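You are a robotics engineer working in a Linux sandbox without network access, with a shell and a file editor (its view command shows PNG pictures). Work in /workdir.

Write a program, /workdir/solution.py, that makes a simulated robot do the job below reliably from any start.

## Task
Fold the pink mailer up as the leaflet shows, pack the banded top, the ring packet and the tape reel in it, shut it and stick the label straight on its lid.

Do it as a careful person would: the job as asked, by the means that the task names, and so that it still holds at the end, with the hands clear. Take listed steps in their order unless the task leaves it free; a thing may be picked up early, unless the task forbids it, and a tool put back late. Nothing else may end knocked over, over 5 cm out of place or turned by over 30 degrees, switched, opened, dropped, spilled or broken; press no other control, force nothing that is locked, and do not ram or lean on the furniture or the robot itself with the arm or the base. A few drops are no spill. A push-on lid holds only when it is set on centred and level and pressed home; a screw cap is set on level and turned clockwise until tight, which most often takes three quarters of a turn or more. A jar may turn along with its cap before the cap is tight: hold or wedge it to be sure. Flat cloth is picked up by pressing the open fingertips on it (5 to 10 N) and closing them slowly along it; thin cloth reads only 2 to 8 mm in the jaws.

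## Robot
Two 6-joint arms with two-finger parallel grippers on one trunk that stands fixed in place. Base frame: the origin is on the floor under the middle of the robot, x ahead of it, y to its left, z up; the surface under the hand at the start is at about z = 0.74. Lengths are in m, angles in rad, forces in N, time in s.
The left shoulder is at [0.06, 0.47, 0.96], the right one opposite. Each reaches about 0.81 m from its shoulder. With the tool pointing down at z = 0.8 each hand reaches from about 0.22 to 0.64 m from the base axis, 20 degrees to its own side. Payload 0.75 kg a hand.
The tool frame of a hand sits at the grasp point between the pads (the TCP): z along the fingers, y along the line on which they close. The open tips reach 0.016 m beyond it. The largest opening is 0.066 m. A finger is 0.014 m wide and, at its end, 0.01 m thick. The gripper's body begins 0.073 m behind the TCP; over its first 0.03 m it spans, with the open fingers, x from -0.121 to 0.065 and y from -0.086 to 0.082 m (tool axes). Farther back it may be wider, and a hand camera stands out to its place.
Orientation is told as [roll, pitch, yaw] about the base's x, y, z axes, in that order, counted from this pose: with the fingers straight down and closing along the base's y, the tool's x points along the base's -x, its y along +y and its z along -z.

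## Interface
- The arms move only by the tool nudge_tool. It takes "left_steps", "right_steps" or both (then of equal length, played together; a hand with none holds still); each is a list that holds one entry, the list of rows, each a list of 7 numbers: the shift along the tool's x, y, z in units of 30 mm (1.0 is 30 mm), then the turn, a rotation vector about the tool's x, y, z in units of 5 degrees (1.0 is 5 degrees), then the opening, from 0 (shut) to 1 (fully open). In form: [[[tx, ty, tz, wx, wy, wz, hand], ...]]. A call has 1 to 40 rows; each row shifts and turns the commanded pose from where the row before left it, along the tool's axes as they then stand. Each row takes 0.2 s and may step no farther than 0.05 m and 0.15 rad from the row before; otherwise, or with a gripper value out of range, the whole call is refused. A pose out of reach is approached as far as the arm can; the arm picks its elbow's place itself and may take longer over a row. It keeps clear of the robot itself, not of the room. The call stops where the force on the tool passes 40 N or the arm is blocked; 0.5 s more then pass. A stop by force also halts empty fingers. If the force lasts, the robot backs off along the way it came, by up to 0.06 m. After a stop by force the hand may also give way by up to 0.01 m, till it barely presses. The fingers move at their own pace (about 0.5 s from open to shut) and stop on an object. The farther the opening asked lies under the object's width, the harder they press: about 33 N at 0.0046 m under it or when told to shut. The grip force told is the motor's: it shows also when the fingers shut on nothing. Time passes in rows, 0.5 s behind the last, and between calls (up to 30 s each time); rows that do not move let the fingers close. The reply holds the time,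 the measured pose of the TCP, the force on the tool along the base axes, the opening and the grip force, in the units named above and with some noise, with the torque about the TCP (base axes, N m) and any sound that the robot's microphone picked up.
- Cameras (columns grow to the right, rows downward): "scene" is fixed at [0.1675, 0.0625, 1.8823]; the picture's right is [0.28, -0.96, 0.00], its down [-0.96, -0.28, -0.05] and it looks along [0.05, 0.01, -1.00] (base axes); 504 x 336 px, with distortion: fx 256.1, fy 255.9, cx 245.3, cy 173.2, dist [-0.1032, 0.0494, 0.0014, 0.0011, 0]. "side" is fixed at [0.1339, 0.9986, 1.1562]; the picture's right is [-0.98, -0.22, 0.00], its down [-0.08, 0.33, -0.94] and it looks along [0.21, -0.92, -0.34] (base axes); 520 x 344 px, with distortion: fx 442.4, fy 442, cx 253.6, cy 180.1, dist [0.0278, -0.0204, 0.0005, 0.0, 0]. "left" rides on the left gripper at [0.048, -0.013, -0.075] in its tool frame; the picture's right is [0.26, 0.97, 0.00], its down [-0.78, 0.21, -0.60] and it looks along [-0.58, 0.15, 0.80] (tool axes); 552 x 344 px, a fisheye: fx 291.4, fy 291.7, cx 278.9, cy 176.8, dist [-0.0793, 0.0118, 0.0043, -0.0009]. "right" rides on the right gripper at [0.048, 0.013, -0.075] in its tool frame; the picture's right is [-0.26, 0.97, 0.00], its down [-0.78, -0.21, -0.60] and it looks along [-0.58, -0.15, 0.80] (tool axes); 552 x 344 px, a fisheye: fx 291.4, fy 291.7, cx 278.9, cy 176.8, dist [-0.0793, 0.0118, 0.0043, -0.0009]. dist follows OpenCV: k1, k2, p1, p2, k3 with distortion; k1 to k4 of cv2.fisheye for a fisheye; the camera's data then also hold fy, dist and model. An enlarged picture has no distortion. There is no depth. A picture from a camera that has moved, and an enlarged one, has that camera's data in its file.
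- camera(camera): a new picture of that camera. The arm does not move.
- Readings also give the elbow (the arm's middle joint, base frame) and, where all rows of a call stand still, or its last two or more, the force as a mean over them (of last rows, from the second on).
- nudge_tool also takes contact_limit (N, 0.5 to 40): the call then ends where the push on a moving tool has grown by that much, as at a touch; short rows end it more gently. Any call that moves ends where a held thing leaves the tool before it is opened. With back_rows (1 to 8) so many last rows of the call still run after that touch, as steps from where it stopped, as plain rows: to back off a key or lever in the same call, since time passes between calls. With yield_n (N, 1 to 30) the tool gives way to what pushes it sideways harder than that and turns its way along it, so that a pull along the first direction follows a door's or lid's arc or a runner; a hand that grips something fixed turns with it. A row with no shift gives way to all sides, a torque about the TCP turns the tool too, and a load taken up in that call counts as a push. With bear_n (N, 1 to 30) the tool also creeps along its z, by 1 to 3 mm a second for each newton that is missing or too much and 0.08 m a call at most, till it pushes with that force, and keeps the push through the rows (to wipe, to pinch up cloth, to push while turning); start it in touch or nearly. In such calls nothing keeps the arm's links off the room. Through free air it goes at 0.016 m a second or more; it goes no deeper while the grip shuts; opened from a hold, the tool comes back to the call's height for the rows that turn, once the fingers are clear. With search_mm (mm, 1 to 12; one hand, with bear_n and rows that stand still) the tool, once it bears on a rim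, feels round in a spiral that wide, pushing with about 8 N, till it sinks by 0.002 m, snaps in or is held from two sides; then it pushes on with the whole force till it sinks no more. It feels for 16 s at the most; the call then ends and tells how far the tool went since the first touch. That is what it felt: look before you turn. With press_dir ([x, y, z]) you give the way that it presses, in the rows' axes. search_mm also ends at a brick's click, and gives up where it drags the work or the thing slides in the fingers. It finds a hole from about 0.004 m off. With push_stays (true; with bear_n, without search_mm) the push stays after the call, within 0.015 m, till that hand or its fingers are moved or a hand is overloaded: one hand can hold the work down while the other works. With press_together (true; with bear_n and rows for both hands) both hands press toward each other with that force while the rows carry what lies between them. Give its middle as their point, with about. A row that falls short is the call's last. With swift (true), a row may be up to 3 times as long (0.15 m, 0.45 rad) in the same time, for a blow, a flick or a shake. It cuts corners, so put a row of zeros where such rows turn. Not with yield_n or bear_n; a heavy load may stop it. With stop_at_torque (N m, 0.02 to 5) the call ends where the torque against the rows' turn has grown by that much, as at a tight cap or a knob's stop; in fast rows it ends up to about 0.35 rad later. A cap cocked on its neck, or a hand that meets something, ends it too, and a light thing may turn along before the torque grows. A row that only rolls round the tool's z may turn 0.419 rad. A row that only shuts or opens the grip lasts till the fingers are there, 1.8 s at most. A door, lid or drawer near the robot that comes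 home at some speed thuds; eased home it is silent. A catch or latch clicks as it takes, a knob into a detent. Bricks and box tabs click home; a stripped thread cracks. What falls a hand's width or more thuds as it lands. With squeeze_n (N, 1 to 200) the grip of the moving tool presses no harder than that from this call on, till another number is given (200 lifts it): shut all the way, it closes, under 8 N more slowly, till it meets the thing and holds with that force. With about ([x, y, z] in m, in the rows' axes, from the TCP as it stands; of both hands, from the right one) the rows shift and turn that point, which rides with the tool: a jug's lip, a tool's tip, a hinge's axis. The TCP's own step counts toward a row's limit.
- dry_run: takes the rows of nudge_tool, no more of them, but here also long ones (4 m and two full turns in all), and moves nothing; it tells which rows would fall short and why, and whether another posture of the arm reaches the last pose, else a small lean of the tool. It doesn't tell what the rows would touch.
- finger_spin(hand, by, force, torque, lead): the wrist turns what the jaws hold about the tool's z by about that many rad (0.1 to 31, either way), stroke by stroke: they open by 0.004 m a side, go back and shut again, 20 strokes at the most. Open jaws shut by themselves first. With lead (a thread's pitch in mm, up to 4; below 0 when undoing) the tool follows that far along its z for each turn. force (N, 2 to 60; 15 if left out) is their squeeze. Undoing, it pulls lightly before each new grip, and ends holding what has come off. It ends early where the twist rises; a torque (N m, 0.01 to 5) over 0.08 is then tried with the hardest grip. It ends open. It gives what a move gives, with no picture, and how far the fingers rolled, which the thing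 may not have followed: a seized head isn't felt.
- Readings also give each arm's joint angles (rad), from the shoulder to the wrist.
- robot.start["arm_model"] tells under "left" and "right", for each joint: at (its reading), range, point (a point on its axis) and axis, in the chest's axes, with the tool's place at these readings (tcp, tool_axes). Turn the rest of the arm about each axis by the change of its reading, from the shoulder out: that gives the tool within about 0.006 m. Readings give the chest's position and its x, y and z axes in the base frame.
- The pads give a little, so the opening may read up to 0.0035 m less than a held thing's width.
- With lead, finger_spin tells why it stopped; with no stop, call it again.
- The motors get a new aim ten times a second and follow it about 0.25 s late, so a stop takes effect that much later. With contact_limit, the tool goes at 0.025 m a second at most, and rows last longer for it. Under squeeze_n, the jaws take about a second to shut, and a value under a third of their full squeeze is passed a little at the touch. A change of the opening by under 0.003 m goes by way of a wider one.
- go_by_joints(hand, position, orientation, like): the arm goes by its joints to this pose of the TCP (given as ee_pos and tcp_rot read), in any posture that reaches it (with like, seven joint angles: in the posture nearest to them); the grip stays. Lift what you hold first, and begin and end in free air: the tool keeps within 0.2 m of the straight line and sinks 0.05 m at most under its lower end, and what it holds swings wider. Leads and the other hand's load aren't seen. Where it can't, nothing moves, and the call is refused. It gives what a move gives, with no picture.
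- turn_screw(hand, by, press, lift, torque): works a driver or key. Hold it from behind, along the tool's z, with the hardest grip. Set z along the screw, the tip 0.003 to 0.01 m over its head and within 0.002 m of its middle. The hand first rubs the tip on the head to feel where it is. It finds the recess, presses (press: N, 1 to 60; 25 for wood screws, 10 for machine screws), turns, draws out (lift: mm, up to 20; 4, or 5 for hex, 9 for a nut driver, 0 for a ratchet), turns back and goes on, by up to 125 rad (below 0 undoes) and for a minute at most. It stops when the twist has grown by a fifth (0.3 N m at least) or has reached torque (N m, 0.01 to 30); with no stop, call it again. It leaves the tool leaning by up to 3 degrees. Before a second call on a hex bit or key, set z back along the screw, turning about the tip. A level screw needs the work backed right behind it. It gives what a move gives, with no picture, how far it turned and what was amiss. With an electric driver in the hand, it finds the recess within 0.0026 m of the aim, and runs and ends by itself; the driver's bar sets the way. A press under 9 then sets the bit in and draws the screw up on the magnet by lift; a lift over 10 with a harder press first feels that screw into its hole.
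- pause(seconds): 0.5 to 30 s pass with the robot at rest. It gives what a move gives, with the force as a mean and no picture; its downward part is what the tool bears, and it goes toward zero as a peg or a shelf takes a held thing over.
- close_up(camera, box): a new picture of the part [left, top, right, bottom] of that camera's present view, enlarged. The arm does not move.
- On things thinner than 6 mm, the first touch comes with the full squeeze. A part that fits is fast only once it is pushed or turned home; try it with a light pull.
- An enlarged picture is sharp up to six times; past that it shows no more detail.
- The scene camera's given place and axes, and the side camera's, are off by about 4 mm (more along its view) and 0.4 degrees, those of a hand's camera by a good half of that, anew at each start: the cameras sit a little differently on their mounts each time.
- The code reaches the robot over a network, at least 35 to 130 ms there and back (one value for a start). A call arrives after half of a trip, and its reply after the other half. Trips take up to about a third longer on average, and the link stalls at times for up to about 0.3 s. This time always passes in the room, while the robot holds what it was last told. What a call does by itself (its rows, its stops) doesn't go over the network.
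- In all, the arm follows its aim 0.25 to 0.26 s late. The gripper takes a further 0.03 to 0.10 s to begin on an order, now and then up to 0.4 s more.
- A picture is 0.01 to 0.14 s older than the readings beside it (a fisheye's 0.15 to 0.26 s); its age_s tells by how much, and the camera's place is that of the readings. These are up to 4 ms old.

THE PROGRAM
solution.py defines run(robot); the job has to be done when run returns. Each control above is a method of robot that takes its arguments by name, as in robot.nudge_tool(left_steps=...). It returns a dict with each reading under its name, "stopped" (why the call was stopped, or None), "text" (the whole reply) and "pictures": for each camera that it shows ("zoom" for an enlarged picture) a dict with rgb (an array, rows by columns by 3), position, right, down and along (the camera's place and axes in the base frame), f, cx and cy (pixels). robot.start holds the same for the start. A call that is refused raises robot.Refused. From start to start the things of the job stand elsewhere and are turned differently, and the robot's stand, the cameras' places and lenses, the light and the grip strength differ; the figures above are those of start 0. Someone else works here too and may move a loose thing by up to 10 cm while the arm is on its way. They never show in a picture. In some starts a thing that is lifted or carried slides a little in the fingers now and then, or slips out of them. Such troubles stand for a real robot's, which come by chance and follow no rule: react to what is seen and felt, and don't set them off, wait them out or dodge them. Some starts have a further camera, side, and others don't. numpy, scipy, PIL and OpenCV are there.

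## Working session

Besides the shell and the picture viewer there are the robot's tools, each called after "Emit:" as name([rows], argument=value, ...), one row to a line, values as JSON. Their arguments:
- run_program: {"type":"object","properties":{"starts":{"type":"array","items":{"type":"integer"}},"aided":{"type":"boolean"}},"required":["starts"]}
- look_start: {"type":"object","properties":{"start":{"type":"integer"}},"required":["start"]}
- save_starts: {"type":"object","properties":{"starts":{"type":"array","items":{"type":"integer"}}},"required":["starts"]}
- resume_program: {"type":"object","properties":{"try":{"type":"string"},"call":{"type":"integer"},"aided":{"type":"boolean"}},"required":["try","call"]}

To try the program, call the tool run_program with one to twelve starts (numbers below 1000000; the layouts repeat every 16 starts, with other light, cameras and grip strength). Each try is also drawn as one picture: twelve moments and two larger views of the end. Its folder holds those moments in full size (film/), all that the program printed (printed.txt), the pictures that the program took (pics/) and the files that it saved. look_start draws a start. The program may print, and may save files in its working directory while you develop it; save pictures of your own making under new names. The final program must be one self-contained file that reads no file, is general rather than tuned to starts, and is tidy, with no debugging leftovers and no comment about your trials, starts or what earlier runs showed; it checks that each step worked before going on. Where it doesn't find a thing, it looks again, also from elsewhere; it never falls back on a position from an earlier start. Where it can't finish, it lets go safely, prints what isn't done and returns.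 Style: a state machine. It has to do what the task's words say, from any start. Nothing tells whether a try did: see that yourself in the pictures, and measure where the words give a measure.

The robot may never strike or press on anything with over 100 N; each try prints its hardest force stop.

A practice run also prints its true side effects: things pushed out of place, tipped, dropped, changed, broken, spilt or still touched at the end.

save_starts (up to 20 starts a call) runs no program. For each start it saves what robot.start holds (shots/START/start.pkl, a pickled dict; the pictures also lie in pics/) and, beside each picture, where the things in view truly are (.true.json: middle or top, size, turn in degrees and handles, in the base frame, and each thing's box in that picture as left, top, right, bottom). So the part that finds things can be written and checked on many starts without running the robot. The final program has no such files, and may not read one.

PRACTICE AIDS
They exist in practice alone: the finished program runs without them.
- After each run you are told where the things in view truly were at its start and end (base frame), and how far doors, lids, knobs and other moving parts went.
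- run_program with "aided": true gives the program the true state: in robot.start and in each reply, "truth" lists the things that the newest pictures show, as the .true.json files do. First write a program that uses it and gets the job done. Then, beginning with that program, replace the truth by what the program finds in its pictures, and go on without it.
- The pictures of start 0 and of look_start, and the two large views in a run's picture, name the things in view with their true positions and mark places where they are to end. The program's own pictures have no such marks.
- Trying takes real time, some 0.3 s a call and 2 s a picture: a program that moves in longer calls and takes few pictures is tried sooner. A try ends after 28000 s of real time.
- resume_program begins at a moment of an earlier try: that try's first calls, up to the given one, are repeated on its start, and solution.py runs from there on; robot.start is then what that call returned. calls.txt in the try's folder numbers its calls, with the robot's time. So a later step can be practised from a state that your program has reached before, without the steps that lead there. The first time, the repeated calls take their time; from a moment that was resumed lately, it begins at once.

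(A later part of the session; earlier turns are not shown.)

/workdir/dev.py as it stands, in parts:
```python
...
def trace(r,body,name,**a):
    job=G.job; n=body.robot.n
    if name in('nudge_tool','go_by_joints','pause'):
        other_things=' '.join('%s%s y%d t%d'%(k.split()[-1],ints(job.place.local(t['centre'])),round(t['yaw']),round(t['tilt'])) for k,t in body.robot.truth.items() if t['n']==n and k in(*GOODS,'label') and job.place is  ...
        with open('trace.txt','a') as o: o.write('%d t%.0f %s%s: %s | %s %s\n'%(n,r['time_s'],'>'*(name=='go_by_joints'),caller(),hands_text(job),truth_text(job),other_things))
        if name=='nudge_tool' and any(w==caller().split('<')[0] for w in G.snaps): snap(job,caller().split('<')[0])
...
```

```bash
cd /workdir; cat > tk.sh <<'EOF'
#!/bin/bash
# usage: tk.sh dir from to
grep -E "look_aside<(shut|press_home)|tuck_in|steer|press_lid|^[0-9]+ t[0-9]+ shut" $1/trace.txt | grep -v " >" | awk -v a=${2:-0} -v b=${3:-9999} '$1>=a && $1<=b' | sed -E 's/(LBE|LFE|RBE|RFE|LI|LO|LT|RI|RO|RT)[0-9]+ //g; s/tuck_in<shut//; s/steer<tuck_in/s/; s/steer<shut/s/; s/ top\(.*//; s/ t[0-9]+ / /; s/ w0 / /g; s/look_aside<(shut|press_home): L.*w66/LOOK/' | cut -c1-190
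EOF
./tk.sh runs/111_start97 440 530
```

```text
441 s: L(46,31,219) e(1,1,-1) F(-9,-9,-2) R(55,64,40) e(0,1,2) F(-5,9,-6) | B84 F90 RW91 Tk54 | box(5,-2,1) y-0.9 t0 
442 s: L(47,30,219) e(2,1,0) F(9,7,-1) R(55,64,41) e(0,2,3) F(-5,9,-6) | B84 F90 RW91 Tk54 | box(5,-2,1) y-0.9 t0 
443 s: L(46,30,222) e(1,0,3) F(12,11,2) R(55,64,41) e(0,2,3) F(-4,8,-6) | B84 F90 RW91 Tk54 | box(5,-2,1) y-0.9 t0 
444 s: L(45,28,219) e(0,-1,0) F(12,12,1) R(55,64,41) e(0,2,3) F(-4,7,-5) | B84 F90 RW91 Tk54 | box(5,-2,1) y-0.9 t0 
445 s: L(45,29,202) e(0,-2,-4) F(-3,-3,0) R(55,64,41) e(0,2,3) F(-4,7,-6) | B84 F90 RW91 Tk60 | box(5,-2,1) y-0.9 t0 
446 s: L(44,15,195) e(-1,1,1) F(10,11,1) R(55,64,41) e(0,1,3) F(-4,7,-4) | B85 F90 Lid5 RW91 Tk64 | box(5,-2,1) y-0.9 t0 
447 s: L(44,-2,177) e(-2,1,2) F(10,9,1) R(55,64,41) e(0,1,3) F(-3,6,-4) | B87 LW91 Lid6 RW91 Tk80 | box(5,-2,1) y-0.9 t0 
448 s: L(44,-21,165) e(-3,3,4) F(8,7,2) R(55,64,41) e(0,1,3) F(-4,5,-5) | B91 LW91 Lid11 RW91 Tk84 | box(5,-2,1) y-0.9 t0 
449 s: L(45,-40,146) e(-2,3,3) F(8,7,0) R(55,64,42) e(0,2,4) F(-4,6,-5) | B91 LW91 Lid24 RW91 Tk89 | box(5,-2,1) y-0.9 t0 
450 s: L(45,-56,126) e(-2,0,3) F(7,5,0) R(55,64,42) e(0,1,4) F(-3,5,-4) | B91 F90 Lid36 RW91 Tk87 | box(5,-2,1) y-0.9 t0 
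451 s: L(45,-66,102) e(-1,-2,1) F(1,0,5) R(55,64,42) e(0,1,4) F(-3,5,-4) | B91 F90 Lid50 RW91 Tk86 | box(5,-2,1) y0.1 t0 
452 s: L(46,-71,78) e(-1,-5,0) F(1,0,4) R(55,64,43) e(0,1,5) F(-3,5,-4) | B91 F90 Lid63 RW91 Tk85 | box(5,-2,1) y0.1 t0 
453 s: L(43,-67,77) e(-2,-4,-2) F(-4,-3,0) R(55,64,43) e(0,1,5) F(-4,4,-3) | B91 F90 Lid63 RW91 Tk83 | box(4,2,1) y0.1 t0 
454 : L(45,-40,173) e(0,0,-1) F(-7,-6,0) R(55,64,42) e(0,2,4) F(-2,3,-4) | B91 F90 Lid32 RW91 Tk55 | box(5,3,1) y1.1 t0 
457 s: L(45,-50,176) e(0,-1,1) F(10,7,0) R(54,65,43) e(-1,2,6) F(-2,4,-3) | B91 F90 Lid32 RW91 Tk55 | box(5,3,1) y1.1 t0 
458 s: L(46,-49,175) e(1,0,1) F(-7,-5,-1) R(54,65,43) e(-1,2,6) F(-2,5,-3) | B91 F90 Lid32 RW91 Tk55 | box(5,3,1) y1.1 t0 
459 s: L(44,-46,159) e(-1,0,-1) F(1,1,3) R(54,65,43) e(-1,2,6) F(-3,4,-3) | B91 F90 Lid32 RW91 Tk55 | box(5,3,1) y1.1 t0 
460 s: L(47,-54,144) e(2,-1,2) F(9,6,-1) R(54,65,43) e(-1,2,6) F(-2,4,-2) | B91 F90 Lid38 RW91 Tk60 | box(6,2,1) y2.1 t0 
461 s: L(47,-54,132) e(3,-4,3) F(8,5,-1) R(54,65,43) e(-1,2,6) F(-1,4,-2) | B91 F90 Lid40 RW91 Tk74 | box(6,2,1) y2.1 t0 
462 s: L(47,-48,124) e(5,-6,3) F(9,3,-1) R(54,65,45) e(-1,3,7) F(-3,3,-3) | B91 F90 Lid39 RW91 Tk88 | box(6,2,1) y1.1 t0 
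463 s: L(45,-41,116) e(4,-6,3) F(2,-1,3) R(55,66,45) e(0,3,7) F(-1,4,-3) | B91 F90 Lid40 RW91 Tk100 | box(5,5,2) y0.1 t0 
464 s: L(44,-36,109) e(3,-7,0) F(1,-2,5) R(56,67,45) e(1,5,7) F(-3,5,-3) | B91 F90 Lid41 RW91 Tk109 | box(4,7,1) y-0.9 t0 
465 s: L(45,-34,109) e(3,-7,0) F(0,-2,4) R(57,68,45) e(2,6,7) F(-2,7,-4) | B91 F90 Lid41 RW91 Tk110 | box(5,7,2) y-0.9 t0 
466 s: L(45,-34,104) e(3,-5,1) F(0,-2,4) R(57,68,45) e(2,6,7) F(-2,5,-4) | B91 F90 Lid44 RW91 Tk112 | box(5,8,1) y-0.9 t0 
467 s: L(45,-37,98) e(3,-5,1) F(1,-3,5) R(57,68,44) e(2,6,7) F(-2,5,-4) | B91 F90 Lid48 RW91 Tk111 | box(5,8,1) y-0.9 t0 
468 s: L(46,-38,95) e(4,-4,5) F(1,-2,7) R(57,68,44) e(2,6,7) F(-2,5,-3) | B91 F90 Lid48 RW91 Tk110 | box(5,8,1) y-0.9 t0 
469 s: L(48,-45,85) e(6,-6,5) F(1,-1,6) R(56,68,46) e(1,6,8) F(-2,6,-3) | B91 F90 Lid48 RW91 Tk108 | box(5,8,1) y-0.9 t0 
470 s: L(48,-47,79) e(9,-7,8) F(1,-3,9) R(56,68,46) e(1,6,8) F(-3,5,-3) | B91 F90 Lid48 RW91 Tk108 | box(5,8,1) y-0.9 t0 
471 s: L(47,-49,75) e(10,-9,7) F(3,-2,8) R(56,68,46) e(1,6,8) F(-2,5,-3) | B91 F90 Lid48 RW91 Tk108 | box(5,8,1) y-0.9 t0 
472 : L(-121,-50,190) e(-1,0,0) F(6,4,-2) R(54,66,46) e(-1,4,8) F(-2,3,-2) | B91 F90 LW90 Lid32 RW91 | box(5,6,1) y-0.9 t0 
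474 : L(-121,-51,189) e(-1,-1,-1) F(6,4,-2) R(156,73,108) e(1,0,0) F(-4,7,-4) | LW90 Lid32 RW91 Tk63 | box(5,6,1) y-0.9 t0 
480 LOOK | B91 F90 LW90 Lid32 Tk63 | box(5,-1,1) y-0.8 t0
490 LOOK | B91 F90 LW90 Lid32 Tk63 | box(4,-1,1) y-0.8 t0
499 s: L(46,-20,188) e(1,0,1) F(-7,-3,2) w66 R(56,62,39) e(1,0,1) F(-5,9,-5) | B91 F90 Lid32 RW91 Tk63 | box(4,-1,1) y-0.8 t0 
500 s: L(45,-21,173) e(0,0,0) F(1,0,3) w66 R(56,62,39) e(1,0,1) F(-5,8,-6) | B91 F90 Lid32 RW91 Tk63 | box(4,-1,1) y-0.8 t0 
501 s: L(45,-25,159) e(1,-1,0) F(1,0,4) w66 R(56,62,39) e(1,0,1) F(-4,8,-6) | B91 F90 Lid36 RW91 Tk69 | box(4,-1,1) y-0.8 t0 
502 s: L(46,-24,143) e(1,-3,-1) F(1,-1,4) w66 R(56,63,40) e(1,0,2) F(-4,7,-4) | B91 F90 Lid39 RW91 Tk80 | box(5,0,1) y0.2 t0 
503 s: L(46,-16,140) e(3,-5,2) F(-5,-5,3) w66 R(56,63,40) e(1,1,2) F(-5,7,-4) | B91 F90 Lid37 RW91 Tk90 | box(5,1,2) y0.2 t0 
504 s: L(47,-10,128) e(4,-5,2) F(-6,-5,3) w66 R(56,63,40) e(1,0,2) F(-4,7,-5) | B91 F90 Lid40 RW91 Tk103 | box(6,1,2) y1.2 t0 
505 s: L(48,-7,126) e(6,-7,2) F(-5,-5,2) w66 R(56,63,40) e(1,0,2) F(-4,6,-5) | B91 F90 Lid40 RW91 Tk108 | box(6,1,2) y1.2 t0 
506 s: L(44,-5,121) e(5,-8,0) F(1,-2,4) w66 R(57,64,41) e(2,2,3) F(-3,7,-6) | B91 F90 Lid42 RW91 Tk110 | box(5,4,1) y-0.8 t0 
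507 s: L(44,-5,118) e(5,-8,1) F(1,-1,5) w66 R(57,64,41) e(2,2,3) F(-3,5,-5) | B91 F90 Lid44 RW91 Tk111 | box(5,4,1) y-0.8 t0 
508 s: L(44,-5,111) e(4,-6,1) F(1,-1,3) w66 R(57,64,41) e(2,2,3) F(-3,6,-4) | B91 F90 Lid44 RW91 Tk115 | box(5,4,1) y-0.8 t0 
509 s: L(44,-7,105) e(3,-5,0) F(2,-1,4) w66 R(57,64,41) e(2,2,3) F(-3,7,-5) | B91 F90 Lid43 RW91 Tk116 | box(5,5,1) y-1.8 t0 
510 s: L(45,-10,99) e(3,-5,0) F(0,0,4) w66 R(57,64,41) e(2,2,3) F(-3,5,-5) | B91 F90 Lid44 RW91 Tk115 | box(5,5,1) y-1.8 t0 
511 shut: L(40,-10,94) e(-5,9,-1) F(-2,-1,4) w49 R(55,64,42) e(0,1,4) F(-3,5,-4) | B91 F90 Lid54 RW91 Tk120 | box(2,5,1) y-1.8 t0 
512 shut: L(41,-32,93) e(-4,3,-6) F(-6,-5,5) w66 R(55,64,43) e(0,1,5) F(-3,4,-4) | B91 F82 Lid65 RW91 Tk102 | box(2,-13,1) y-7.8 t0 
513 shut: L(-120,-36,191) e(0,0,1) F(5,6,-1) w66 R(56,63,42) e(1,1,4) F(-3,4,-3) | B91 LW90 Lid36 RW91 Tk69 | box(-2,-15,1) y-8.8 t0 
514 shut: L(-120,-37,191) e(0,-1,1) F(6,6,-1) w66 R(156,74,108) e(1,1,0) F(-4,8,-5) | LW90 Lid36 RW91 Tk69 | box(-2,-15,1) y-8.8 t0 
519 LOOK | B91 F82 LW90 Lid36 Tk69 | box(5,0,1) y-0.9 t0
529 LOOK | B91 F82 LW90 Lid36 Tk69 | box(4,-1,1) y-0.6 t0
```

```bash
cd /workdir; ./tk.sh runs/111_start101 0 530;  ./tk.sh runs/111_start99 420 520
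```

```text
430 LOOK | LW93 Tk53 | box(-6,-8,1) y0.5 t0
434 back_up<tuck_in: R(54,70,37) e(-1,-1,-1) F(5,-8,4) | B84 F91 RW91 | box(-6,-7,1) y0.5 t0 
435 back_up<tuck_in: R(56,63,39) e(1,1,1) F(-7,11,-6) | B84 F91 RW91 | box(-6,-7,1) y0.5 t0 
437 s: L(46,30,219) e(1,2,0) F(-9,-8,-1) R(56,64,40) e(1,1,2) F(-6,9,-6) | B84 F91 RW91 Tk53 | box(-6,-7,1) y0.5 t0 
438 s: L(46,30,220) e(1,1,0) F(3,4,0) R(56,64,40) e(1,1,2) F(-5,9,-6) | B84 F91 RW91 Tk53 | box(-6,-7,1) y0.5 t0 
439 s: L(46,26,219) e(1,-2,-1) F(8,9,1) R(55,63,41) e(0,1,3) F(-5,8,-5) | B84 F91 RW91 Tk53 | box(-6,-7,1) y0.5 t0 
440 s: L(45,27,218) e(0,-1,-2) F(9,8,0) R(55,63,41) e(0,1,3) F(-5,8,-6) | B84 F91 RW91 Tk53 | box(-6,-7,1) y0.5 t0 
441 s: L(46,27,204) e(1,-1,-1) F(1,1,4) R(55,63,40) e(0,0,2) F(-4,7,-5) | B84 F91 RW91 Tk58 | box(-6,-7,1) y0.5 t0 
442 s: L(43,11,192) e(-1,0,0) F(9,10,0) R(55,63,40) e(0,0,2) F(-4,7,-5) | B85 F91 Lid6 RW91 Tk66 | box(-6,-7,1) y0.5 t0 
443 s: L(45,-3,177) e(-1,2,3) F(8,7,2) R(55,63,41) e(0,0,3) F(-4,6,-4) | B88 LW92 Lid6 RW91 Tk80 | box(-6,-7,2) y0.5 t0 
444 s: L(45,-23,163) e(-1,4,4) F(8,7,2) R(55,63,41) e(0,0,3) F(-4,5,-4) | B91 LW92 Lid13 RW91 Tk87 | box(-5,-8,2) y0.5 t0 
445 s: L(45,-42,145) e(-1,3,3) F(8,7,0) R(55,63,42) e(0,1,4) F(-3,6,-4) | B91 F91 Lid26 RW91 Tk88 | box(-4,-9,2) y0.5 t0 
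446 s: L(46,-56,125) e(-1,2,3) F(6,4,0) R(55,63,42) e(0,1,4) F(-3,5,-5) | B91 F91 Lid38 RW91 Tk88 | box(-4,-9,1) y0.5 t0 
447 s: L(47,-67,101) e(1,-1,1) F(2,1,4) R(55,63,42) e(0,1,4) F(-4,5,-4) | B91 F91 Lid52 RW91 Tk86 | box(-4,-9,1) y0.5 t0 
448 s: L(46,-71,78) e(1,-3,0) F(2,0,4) R(55,63,42) e(0,1,4) F(-4,5,-4) | B91 F91 Lid65 RW91 Tk83 | box(-4,-7,1) y1.5 t0 
449 s: L(44,-69,77) e(0,-3,-2) F(-3,-2,0) R(54,63,43) e(-1,1,5) F(-3,6,-4) | B91 F91 Lid64 RW91 Tk81 | box(-6,-4,1) y2.5 t0 
450 : L(46,-38,173) e(1,2,-1) F(-7,-7,0) R(55,64,43) e(0,2,5) F(-2,3,-3) | B91 F91 Lid34 RW91 Tk55 | box(-4,-4,1) y3.5 t0 
452 s: L(44,-48,173) e(-1,0,-3) F(9,7,1) R(55,65,44) e(0,2,6) F(-2,5,-4) | B91 F91 Lid34 RW91 Tk55 | box(-4,-4,1) y3.5 t0 
453 s: L(45,-49,174) e(0,-1,-2) F(0,0,-5) R(55,65,44) e(0,2,6) F(-2,3,-4) | B91 F91 Lid34 RW91 Tk55 | box(-4,-4,1) y3.5 t0 
454 s: L(46,-48,176) e(1,1,0) F(0,1,-4) R(55,65,44) e(0,2,6) F(-2,4,-3) | B91 F91 Lid34 RW91 Tk55 | box(-4,-4,1) y3.5 t0 
455 s: L(46,-47,160) e(1,-1,-1) F(1,1,3) R(55,65,44) e(0,2,6) F(-2,5,-4) | B91 F91 Lid34 RW91 Tk55 | box(-4,-4,1) y3.5 t0 
456 s: L(46,-53,144) e(2,-2,2) F(9,5,-1) R(54,64,44) e(-1,1,6) F(-3,4,-2) | B91 F91 Lid38 RW91 Tk61 | box(-4,-5,1) y3.5 t0 
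457 s: L(46,-53,130) e(2,-4,2) F(8,4,0) R(55,65,44) e(0,2,6) F(-3,4,-2) | B91 F91 Lid41 RW91 Tk76 | box(-4,-4,1) y3.5 t0 
458 s: L(46,-46,124) e(3,-5,2) F(8,3,-2) R(55,65,45) e(0,2,7) F(-3,4,-3) | B91 F91 Lid40 RW91 Tk89 | box(-3,-4,2) y3.5 t0 
459 s: L(46,-43,116) e(4,-7,2) F(1,-1,5) R(55,65,45) e(0,3,7) F(-2,5,-4) | B91 F91 Lid41 RW91 Tk98 | box(-3,-3,1) y3.5 t0 
460 s: L(46,-38,111) e(5,-8,2) F(1,-1,4) R(56,66,45) e(1,4,7) F(-1,4,-2) | B91 F91 Lid42 RW91 Tk108 | box(-3,-2,2) y3.5 t0 
461 s: L(46,-36,110) e(6,-9,2) F(-1,-2,4) R(56,66,45) e(1,4,7) F(-1,4,-1) | B91 F91 Lid42 RW91 Tk110 | box(-4,-1,2) y2.5 t0 
462 s: L(44,-36,104) e(5,-8,2) F(2,-2,5) R(56,67,45) e(1,5,7) F(-2,5,-2) | B91 F91 Lid46 RW91 Tk112 | box(-5,1,1) y2.5 t0 
463 s: L(44,-38,97) e(4,-8,1) F(2,-1,5) R(56,68,45) e(1,5,7) F(-3,6,-4) | B91 F91 Lid50 RW91 Tk113 | box(-5,1,1) y1.5 t0 
464 s: L(44,-38,92) e(3,-5,2) F(2,-1,5) R(56,68,45) e(1,5,7) F(-3,5,-4) | B91 F91 Lid53 RW91 Tk114 | box(-5,1,1) y1.5 t0 
465 s: L(44,-42,83) e(2,-4,1) F(0,-1,4) R(56,68,45) e(1,5,7) F(-2,5,-4) | B91 F91 Lid60 RW91 Tk111 | box(-5,1,2) y1.5 t0 
466 s: L(44,-44,77) e(1,-1,2) F(0,0,4) R(56,68,46) e(1,5,8) F(-2,5,-3) | B91 F91 Lid62 RW91 Tk110 | box(-5,1,1) y1.5 t0 
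467 s: L(44,-45,75) e(1,0,2) F(2,0,5) R(56,68,46) e(1,5,8) F(-2,5,-3) | B91 F91 Lid61 RW91 Tk110 | box(-5,1,2) y1.5 t0 
468 : L(-120,-48,189) e(0,2,-1) F(4,4,-2) R(55,65,45) e(0,3,7) F(-1,3,-3) | B91 F90 Lid52 RW91 Tk111 | box(-5,-1,1) y0.5 t0 
470 : L(-120,-49,189) e(0,1,-1) F(5,4,-2) R(155,73,109) e(0,0,1) F(-4,8,-6) | LW92 RW91 Tk111 | box(-5,-1,1) y0.5 t0 
476 LOOK | LW92 Lid51 Tk111 | box(-6,-7,1) y0.5 t0
479 press_lid<press_home: L(-1,-4,139) e(-1,-1,-2) F(-7,-5,0) | B91 F90 LW92 Lid51 RW91 Tk111 | box(-6,-7,1) y0.5 t0 
481 press_lid<press_home: L(1,-3,142) e(1,0,1) F(8,5,-2) | B91 F90 LW92 Lid51 RW91 Tk111 | box(-6,-7,1) y0.5 t0 
483 press_lid<press_home: L(1,-3,142) e(1,0,1) F(4,1,0) | B91 F90 LW92 Lid51 RW91 Tk111 | box(-6,-7,1) y0.5 t0 
485 press_lid<press_home: L(-3,-23,73) e(-3,0,-5) F(0,1,10) | B91 F84 LW92 Lid92 RW91 Tk88 | box(-8,-8,1) y0.5 t0 
487 press_lid<press_home: L(-17,-23,149) e(3,1,2) F(1,1,-4) | B91 F84 LW92 Lid92 Tk88 | box(-8,-8,1) y0.5 t0 
490 LOOK | B91 LW92 Lid92 Tk88 | box(-8,-8,1) y0.5 t0
421 back_up<tuck_in: R(54,70,39) e(-1,0,1) F(5,-7,4) | B85 F91 RW91 | box(1,-7,1) y-0.8 t0 
422 back_up<tuck_in: R(54,69,37) e(-1,-1,-1) F(-3,6,-2) | B85 F91 RW91 | box(1,-7,1) y-0.8 t0 
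423 back_up<tuck_in: R(55,70,38) e(0,0,0) F(-5,6,-6) | B85 F91 RW91 | box(1,-7,1) y-0.8 t0 
424 back_up<tuck_in: R(55,62,38) e(0,0,0) F(-6,10,-6) | B85 F91 RW91 | box(1,-7,1) y-0.8 t0 
426 s: L(45,28,221) e(0,-1,0) F(-10,-8,-2) R(55,62,39) e(0,0,1) F(-5,8,-6) | B85 F91 RW91 Tk52 | box(1,-7,1) y-0.8 t0 
427 s: L(45,29,205) e(0,0,-1) F(-1,-1,2) R(55,63,40) e(0,0,2) F(-4,7,-6) | B85 F91 RW91 Tk55 | box(1,-7,1) y-0.8 t0 
428 s: L(43,12,194) e(-1,3,2) F(11,11,2) R(55,63,40) e(0,0,2) F(-4,6,-6) | B85 F91 Lid5 RW91 Tk65 | box(2,-7,1) y-0.8 t0 
429 s: L(45,-5,177) e(-1,2,4) F(9,8,3) R(55,62,40) e(0,0,2) F(-4,6,-5) | B88 LW94 Lid7 RW91 Tk80 | box(2,-7,2) y-0.8 t0 
430 s: L(45,-24,162) e(-1,4,4) F(8,7,1) R(55,62,40) e(0,0,2) F(-3,7,-5) | B91 LW94 Lid13 RW91 Tk88 | box(2,-7,2) y-0.8 t0 
431 s: L(45,-43,146) e(-1,4,4) F(9,7,1) R(55,62,40) e(0,0,2) F(-4,6,-5) | B91 F91 Lid27 RW91 Tk87 | box(2,-7,1) y-0.8 t0 
432 s: L(47,-57,127) e(1,2,5) F(8,6,0) R(55,63,41) e(0,0,3) F(-3,5,-4) | B91 F91 Lid39 RW91 Tk86 | box(3,-8,1) y0.2 t0 
433 s: L(47,-69,101) e(2,-2,3) F(2,0,5) R(55,63,41) e(0,0,3) F(-4,5,-4) | B91 F91 Lid53 RW91 Tk84 | box(3,-7,1) y0.2 t0 
434 s: L(45,-70,76) e(2,-3,0) F(1,0,4) R(55,62,40) e(0,0,3) F(-2,4,-4) | B91 F91 Lid65 RW91 Tk84 | box(2,-5,1) y0.2 t0 
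435 s: L(44,-71,80) e(1,-5,1) F(2,1,-4) R(55,62,40) e(0,0,3) F(-3,5,-4) | B91 F91 Lid62 RW91 Tk82 | box(1,-3,1) y0.2 t0 
436 : L(46,-40,175) e(1,0,0) F(-8,-6,-1) R(55,63,42) e(0,1,4) F(-2,5,-4) | B91 F91 Lid34 RW91 Tk54 | box(2,-3,1) y1.2 t0 
439 s: L(47,-49,177) e(2,0,1) F(10,9,-1) R(55,63,42) e(0,1,4) F(-2,5,-3) | B91 F91 Lid34 RW91 Tk54 | box(2,-3,1) y1.2 t0 
440 s: L(46,-49,176) e(1,-1,0) F(11,8,0) R(55,63,43) e(0,1,5) F(-2,3,-3) | B91 F91 Lid34 RW91 Tk54 | box(2,-3,1) y1.2 t0 
441 s: L(44,-48,161) e(-1,-1,-1) F(1,0,4) R(55,63,43) e(0,1,5) F(-2,4,-4) | B91 F91 Lid34 RW91 Tk54 | box(2,-3,1) y1.2 t0 
442 s: L(47,-56,144) e(1,-3,2) F(9,5,0) R(55,63,43) e(0,1,5) F(-1,4,-3) | B91 F91 Lid39 RW91 Tk60 | box(4,-4,1) y2.2 t0 
443 s: L(47,-53,131) e(2,-4,3) F(8,3,-1) R(55,63,43) e(0,1,5) F(-2,5,-3) | B91 F91 Lid40 RW91 Tk76 | box(4,-4,1) y2.2 t0 
444 s: L(47,-49,124) e(4,-7,3) F(7,2,0) R(55,64,43) e(0,1,5) F(-2,4,-2) | B91 F91 Lid41 RW91 Tk89 | box(4,-3,2) y2.2 t0 
445 s: L(47,-43,117) e(5,-8,4) F(4,0,2) R(55,65,43) e(0,2,5) F(-2,4,-3) | B91 F91 Lid41 RW91 Tk100 | box(4,-2,2) y2.2 t0 
446 s: L(45,-36,107) e(4,-7,-2) F(1,-2,6) R(57,67,43) e(2,4,5) F(-1,5,-3) | B91 F91 Lid45 RW91 Tk113 | box(3,2,1) y0.2 t0 
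447 s: L(43,-35,105) e(3,-8,-5) F(8,2,-1) R(57,67,43) e(2,5,5) F(-1,5,-4) | B91 F91 Lid45 RW91 Tk114 | box(3,4,2) y-0.8 t0 
448 s: L(43,-34,104) e(1,-6,-4) F(3,-1,4) R(57,67,43) e(2,5,5) F(-1,4,-4) | B91 F91 Lid46 RW91 Tk115 | box(3,4,1) y-1.8 t0 
449 s: L(45,-36,101) e(2,-4,0) F(1,-2,5) R(58,68,43) e(3,6,5) F(-1,4,-4) | B91 F91 Lid48 RW91 Tk114 | box(4,3,1) y-0.8 t0 
450 s: L(45,-40,91) e(1,-5,-1) F(2,-1,5) R(58,68,43) e(3,6,5) F(0,4,-3) | B91 F91 Lid54 RW91 Tk112 | box(4,3,1) y0.2 t0 
451 s: L(46,-43,85) e(2,-4,0) F(2,0,4) R(58,68,43) e(3,6,5) F(-1,4,-4) | B91 F91 Lid57 RW91 Tk111 | box(4,3,1) y0.2 t0 
452 s: L(45,-45,77) e(2,-3,0) F(2,1,4) R(57,67,43) e(2,5,5) F(-2,4,-3) | B91 F91 Lid57 RW91 Tk111 | box(4,3,1) y-0.8 t0 
453 s: L(44,-44,76) e(1,0,2) F(2,0,8) R(57,67,43) e(2,5,5) F(-2,2,-3) | B91 F91 Lid57 RW91 Tk111 | box(4,3,2) y-0.8 t0 
454 : L(-118,-48,191) e(2,2,1) F(6,4,-2) R(55,64,44) e(0,2,6) F(-1,2,-3) | B91 F88 LW94 Lid34 RW91 | box(0,2,1) y-2.8 t0 
456 : L(-119,-49,190) e(1,1,0) F(5,3,-3) R(155,73,108) e(0,1,0) F(-4,8,-5) | LW94 RW91 Tk65 | box(0,2,1) y-2.8 t0 
462 LOOK | F88 LW94 Lid33 Tk65 | box(3,3,1) y-1.1 t0
472 LOOK | F88 LW94 Lid33 Tk65 | box(3,-2,1) y-1.0 t0
482 s: L(46,-21,191) e(1,-1,1) F(-7,-4,0) w66 R(55,62,39) e(0,0,1) F(-5,8,-6) | B91 F88 Lid33 RW91 Tk65 | box(3,-3,1) y-2.0 t0 
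483 s: L(46,-20,191) e(1,0,1) F(1,1,3) w66 R(55,62,39) e(0,0,1) F(-6,8,-5) | B91 F88 Lid33 RW91 Tk65 | box(3,-3,1) y-2.0 t0 
484 s: L(43,-21,174) e(-2,-1,-2) F(1,2,3) w66 R(55,62,40) e(0,0,2) F(-4,8,-5) | B91 F88 Lid33 RW91 Tk65 | box(3,-3,1) y-2.0 t0 
485 s: L(45,-24,157) e(-1,0,-3) F(0,0,4) w66 R(55,62,39) e(0,-1,1) F(-4,6,-6) | B91 F88 Lid37 RW91 Tk71 | box(4,-4,1) y-1.0 t0 
486 s: L(46,-24,144) e(0,-3,-3) F(2,1,4) w66 R(55,62,39) e(0,-1,1) F(-5,6,-4) | B91 F88 Lid40 RW91 Tk79 | box(5,-4,1) y-1.0 t0 
487 s: L(48,-16,140) e(3,-4,1) F(-8,-6,2) w66 R(55,62,40) e(0,0,2) F(-5,7,-4) | B91 F88 Lid38 RW91 Tk92 | box(5,-2,1) y-2.0 t0 
488 s: L(46,-12,127) e(3,-6,-1) F(2,-1,5) w66 R(55,62,40) e(0,0,3) F(-4,6,-3) | B91 F88 Lid43 RW91 Tk102 | box(5,0,1) y-3.0 t0 
489 s: L(46,-5,126) e(4,-6,0) F(-7,-7,3) w66 R(55,63,40) e(0,1,2) F(-3,5,-5) | B91 F88 Lid42 RW91 Tk111 | box(5,0,2) y-3.0 t0 
490 s: L(46,-6,123) e(4,-7,-1) F(3,-2,4) w66 R(55,64,41) e(0,1,3) F(-3,7,-3) | B91 F88 Lid44 RW91 Tk111 | box(5,1,1) y-3.0 t0 
491 s: L(45,-6,116) e(4,-8,-2) F(3,-1,4) w66 R(55,64,42) e(0,2,4) F(-3,6,-3) | B91 F88 Lid47 RW91 Tk112 | box(5,2,1) y-3.0 t0 
492 s: L(44,-6,111) e(3,-7,-2) F(1,-1,5) w66 R(55,64,42) e(0,2,4) F(-3,6,-4) | B91 F88 Lid44 RW91 Tk116 | box(5,2,1) y-4.0 t0 
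493 s: L(43,-6,105) e(1,-5,-3) F(1,0,4) w66 R(55,64,42) e(0,2,4) F(-3,5,-5) | B91 F88 Lid43 RW91 Tk117 | box(5,2,1) y-4.0 t0 
494 s: L(45,-10,100) e(2,-5,-3) F(1,0,4) w66 R(55,64,41) e(0,1,4) F(-2,5,-5) | B91 F88 Lid44 RW91 Tk116 | box(5,2,2) y-4.0 t0 
495 shut: L(40,-12,91) e(-5,7,-3) F(1,-1,5) w52 R(55,63,41) e(0,1,4) F(-2,5,-5) | B91 F88 Lid57 RW91 Tk118 | box(4,2,1) y-4.0 t0 
496 shut: L(40,-12,91) e(-5,24,-8) F(1,0,2) w55 R(55,64,43) e(0,1,5) F(1,0,0) | B91 F88 Lid56 RW91 Tk116 | box(3,2,1) y-4.0 t0 
497 shut: L(37,-32,86) e(-8,4,-13) F(-7,-5,4) w66 R(54,63,43) e(-1,1,5) F(1,-2,0) | B91 F84 Lid83 RW91 Tk95 | box(4,-2,1) y-5.0 t0 
498 shut: L(-121,-37,189) e(-1,-1,-1) F(5,7,-1) w66 R(54,63,44) e(-1,1,6) F(1,-1,0) | B91 F84 Lid72 RW91 Tk102 | box(4,-3,1) y-5.0 t0 
499 shut: L(-122,-39,189) e(-2,-3,-1) F(4,4,-2) w66 R(156,70,106) e(1,-2,-2) F(-5,8,-4) | LW94 RW91 | box(4,-3,1) y-5.0 t0 
506 LOOK | F84 LW94 Lid72 Tk102 | box(4,-3,1) y-0.6 t0
509 press_lid<press_home: L(-1,-19,115) e(-1,0,-1) F(-7,-6,0) | B91 F84 LW94 Lid72 RW91 Tk102 | box(4,-7,1) y-0.6 t0 
511 press_lid<press_home: L(-2,-23,75) e(-2,0,-3) F(-2,-1,12) | B91 F84 LW94 Lid92 Tk88 | box(4,-7,1) y-0.6 t0 
513 press_lid<press_home: L(-18,-23,152) e(2,1,4) F(1,1,-6) | B91 F84 LW94 Lid92 Tk88 | box(4,-7,1) y-0.6 t0 
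516 LOOK | B91 LW94 Lid92 Tk88 | box(4,-7,1) y-0.6 t0
```

```bash
cd /workdir; for d in runs/111_*; do echo "## $d"; ./tk.sh $d | grep -B2 -E "^[0-9]+ shut" | sed -E 's/ R\(.*\| B/ | B/; s/[LR]W[0-9]+ //g' | grep -vE "L\(-1[0-9][0-9]" ; done | cut -c1-130
```

```text
## runs/111_start100
507 s: L(45,-8,106) e(3,-4,1) F(1,0,4) w66 | B85 F91 Lid53 Tk112 | box(-3,-1,2) y-1.6 t0 
508 s: L(44,-10,98) e(2,-4,0) F(2,-2,3) w66 | B85 F91 Lid52 Tk113 | box(-3,-1,1) y-1.6 t0 
509 shut: L(40,-10,93) e(-5,8,-1) F(-1,-2,2) w54 | B88 F91 Lid56 Tk118 | box(-6,1,1) y-1.6 t0 
510 shut: L(40,-31,91) e(-5,5,-7) F(-7,-5,4) w66 | B91 F91 Lid68 Tk107 | box(-6,-14,1) y-8.6 t0 
## runs/111_start101
## runs/111_start102
485 s: L(44,-6,107) e(2,-4,0) F(1,0,4) w66 | B91 F88 Lid44 Tk114 | box(4,7,1) y-1.7 t0 
486 s: L(46,-9,100) e(3,-5,0) F(2,0,4) w66 | B91 F88 Lid45 Tk114 | box(4,7,1) y-1.7 t0 
487 shut: L(40,-11,93) e(-5,7,-1) F(3,1,2) w51 | B91 F88 Lid56 Tk116 | box(1,7,1) y-2.7 t0 
488 shut: L(40,-31,93) e(-5,4,-6) F(-8,-5,5) w66 | B91 F84 Lid66 Tk104 | box(1,-11,1) y-10.7 t0 
--
562 s: L(45,-4,106) e(1,-1,-1) F(0,1,4) w66 | B91 F84 Lid49 Tk112 | box(6,11,1) y-5.1 t0 
563 s: L(45,-9,100) e(1,-3,-1) F(1,1,5) w66 | B91 F84 Lid51 Tk109 | box(6,11,2) y-5.1 t0 
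564 shut: L(40,-12,96) e(-5,7,1) F(7,5,-3) w51 | B91 F84 Lid56 Tk112 | box(5,12,1) y-5.1 t0 
565 shut: L(40,-33,92) e(-5,3,-6) F(-5,-6,3) w66 | B91 F84 Lid68 Tk103 | box(3,-9,1) y-11.1 t0 
## runs/111_start103
## runs/111_start104
479 s: L(43,-5,105) e(2,-3,0) F(1,-1,3) w66 | B91 F89 Lid42 Tk117 | box(-4,5,2) y-1.5 t0 
480 s: L(44,-9,99) e(1,-3,-1) F(2,-1,3) w66 | B91 F89 Lid43 Tk116 | box(-3,6,1) y-1.5 t0 
481 shut: L(40,-9,94) e(-5,10,0) F(2,0,4) w50 | B91 F89 Lid53 Tk121 | box(-5,4,1) y-1.5 t0 
482 shut: L(41,-31,93) e(-4,4,-6) F(-6,-3,6) w66 | B91 F84 Lid65 Tk104 | box(-5,-14,1) y-6.5 t0 
--
562 s: L(45,-6,105) e(1,-3,-1) F(1,1,5) w66 | B91 F84 Lid49 Tk112 | box(-3,9,1) y-3.2 t0 
563 s: L(45,-8,100) e(2,-3,-1) F(1,0,4) w66 | B91 F84 Lid48 Tk112 | box(-3,9,1) y-3.2 t0 
564 shut: L(40,-11,96) e(-5,7,2) F(6,5,1) w51 | B91 F84 Lid53 Tk114 | box(-6,8,1) y-4.2 t0 
565 shut: L(39,-33,91) e(-6,3,-8) F(-6,-7,4) w66 | B91 F84 Lid74 Tk100 | box(-6,-3,1) y-9.2 t0 
## runs/111_start105
499 s: L(44,-6,104) e(3,-6,0) F(1,-1,4) w66 | B91 F91 Lid45 Tk114 | box(0,1,1) y-1.1 t0 
500 s: L(45,-8,99) e(3,-6,0) F(0,-1,4) w66 | B91 F91 Lid45 Tk114 | box(0,1,1) y-1.1 t0 
501 shut: L(41,-8,94) e(-4,10,0) F(0,-2,5) w51 | B91 F91 Lid53 Tk118 | box(-1,1,1) y-2.1 t0 
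502 shut: L(41,-31,93) e(-4,5,-6) F(-6,-2,5) w66 | B91 F84 Lid67 Tk103 | box(-1,-18,1) y-9.1 t0 
--
579 s: L(44,-7,105) e(4,-5,0) F(1,-1,4) w66 | B91 F84 Lid45 Tk113 | box(0,0,1) y0.4 t0 
580 s: L(45,-9,101) e(4,-4,1) F(1,0,4) w66 | B91 F84 Lid45 Tk113 | box(0,0,1) y0.4 t0 
581 shut: L(42,-10,94) e(-3,8,0) F(0,-1,3) w51 | B91 F84 Lid55 Tk116 | box(-1,0,1) y-0.6 t0 
582 shut: L(41,-33,92) e(-4,2,-6) F(-6,-4,6) w66 | B91 F83 Lid66 Tk103 | box(0,-20,1) y-8.6 t0 
## runs/111_start106
467 s: L(45,-6,104) e(3,-5,-2) F(0,-2,4) w66 | B91 F86 Lid48 Tk112 | box(-1,14,1) y-2.9 t0 
468 s: L(45,-6,100) e(3,-4,-1) F(0,-1,4) w66 | B91 F86 Lid48 Tk113 | box(-1,14,1) y-2.9 t0 
469 shut: L(40,-9,94) e(-5,9,0) F(1,0,3) w52 | B91 F86 Lid53 Tk116 | box(-3,15,1) y-3.9 t0 
470 shut: L(41,-32,93) e(-4,4,-6) F(-6,-4,7) w66 | B91 F84 Lid67 Tk103 | box(-4,-5,1) y-9.9 t0 
--
545 s: L(45,-7,105) e(4,-4,-1) F(0,0,4) w66 | B90 F84 Lid46 Tk114 | box(-3,8,1) y-0.2 t0 
546 s: L(44,-8,99) e(3,-3,-2) F(1,0,5) w66 | B90 F84 Lid47 Tk115 | box(-3,8,1) y-0.2 t0 
547 shut: L(41,-12,96) e(-4,7,2) F(6,7,-3) w52 | B90 F84 Lid51 Tk118 | box(-6,7,1) y-0.2 t0 
548 shut: L(39,-35,89) e(-6,1,-10) F(-4,-6,3) w66 | B91 F84 Lid78 Tk98 | box(-6,4,1) y-1.2 t0 
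## runs/111_start107
555 s: L(44,-6,105) e(0,-4,-1) F(-7,-5,3) w66 | B91 F85 Lid42 Tk117 | box(-2,5,1) y-1.5 t0 
556 s: L(46,-9,99) e(1,-4,-1) F(-1,0,2) w66 | B91 F85 Lid43 Tk116 | box(-2,5,1) y-1.5 t0 
557 shut: L(40,-8,95) e(-5,10,0) F(4,0,0) w48 | B91 F85 Lid52 Tk122 | box(-5,5,1) y-2.5 t0 
558 shut: L(39,-30,91) e(-6,6,-8) F(-7,-3,3) w66 | B91 F84 Lid76 Tk99 | box(-4,0,1) y-4.5 t0 
## runs/111_start96
471 s: L(44,-6,105) e(3,-4,0) F(1,0,4) w66 | B91 F88 Lid43 Tk116 | box(-4,13,1) y-1.2 t0 
472 s: L(44,-8,100) e(2,-3,0) F(1,0,3) w66 | B91 F88 Lid43 Tk116 | box(-4,13,1) y-1.2 t0 
473 shut: L(40,-7,100) e(-5,11,6) F(-3,-2,0) w51 | B91 F88 Lid34 Tk133 | box(-8,-2,1) y1.8 t0 
474 shut: L(37,-5,94) e(-8,13,0) F(2,0,5) w52 | B91 F88 Lid38 Tk133 | box(-10,-1,1) y1.8 t0 
475 shut: L(39,-31,90) e(-6,4,-9) F(-6,-4,4) w66 | B91 F87 Lid73 Tk103 | box(-9,-10,1) y-0.2 t0 
## runs/111_start97
509 s: L(44,-7,105) e(3,-5,0) F(2,-1,4) w66 | B91 F90 Lid43 Tk116 | box(5,5,1) y-1.8 t0 
510 s: L(45,-10,99) e(3,-5,0) F(0,0,4) w66 | B91 F90 Lid44 Tk115 | box(5,5,1) y-1.8 t0 
511 shut: L(40,-10,94) e(-5,9,-1) F(-2,-1,4) w49 | B91 F90 Lid54 Tk120 | box(2,5,1) y-1.8 t0 
512 shut: L(41,-32,93) e(-4,3,-6) F(-6,-5,5) w66 | B91 F82 Lid65 Tk102 | box(2,-13,1) y-7.8 t0 
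--
586 s: L(45,-9,105) e(3,-5,0) F(1,-1,4) w66 | B91 F82 Lid45 Tk113 | box(5,4,1) y-0.0 t0 
587 s: L(45,-10,99) e(4,-5,-1) F(1,-2,4) w66 | B91 F82 Lid45 Tk114 | box(5,4,1) y-0.0 t0 
588 shut: L(42,-12,93) e(-3,6,-1) F(4,1,0) w51 | B91 F82 Lid54 Tk116 | box(2,5,1) y-1.0 t0 
589 shut: L(38,-31,90) e(-7,4,-8) F(-5,-5,4) w66 | B91 F82 Lid74 Tk99 | box(1,-4,1) y-4.0 t0 
## runs/111_start98
489 s: L(45,-8,106) e(2,-5,0) F(-1,-1,6) w66 | B91 F91 Lid48 Tk111 | box(2,6,1) y-1.7 t0 
490 s: L(46,-8,101) e(4,-4,1) F(2,0,5) w66 | B91 F91 Lid48 Tk112 | box(2,6,2) y-1.7 t0 
491 shut: L(40,-10,93) e(-5,9,-1) F(1,-1,4) w49 | B91 F91 Lid53 Tk118 | box(0,7,1) y-2.7 t0 
492 shut: L(40,-32,90) e(-5,3,-9) F(-7,-4,3) w66 | B91 F84 Lid74 Tk100 | box(3,0,1) y-4.7 t0 
## runs/111_start99
493 s: L(43,-6,105) e(1,-5,-3) F(1,0,4) w66 | B91 F88 Lid43 Tk117 | box(5,2,1) y-4.0 t0 
494 s: L(45,-10,100) e(2,-5,-3) F(1,0,4) w66 | B91 F88 Lid44 Tk116 | box(5,2,2) y-4.0 t0 
495 shut: L(40,-12,91) e(-5,7,-3) F(1,-1,5) w52 | B91 F88 Lid57 Tk118 | box(4,2,1) y-4.0 t0 
496 shut: L(40,-12,91) e(-5,24,-8) F(1,0,2) w55 | B91 F88 Lid56 Tk116 | box(3,2,1) y-4.0 t0 
497 shut: L(37,-32,86) e(-8,4,-13) F(-7,-5,4) w66 | B91 F84 Lid83 Tk95 | box(4,-2,1) y-5.0 t0 
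```

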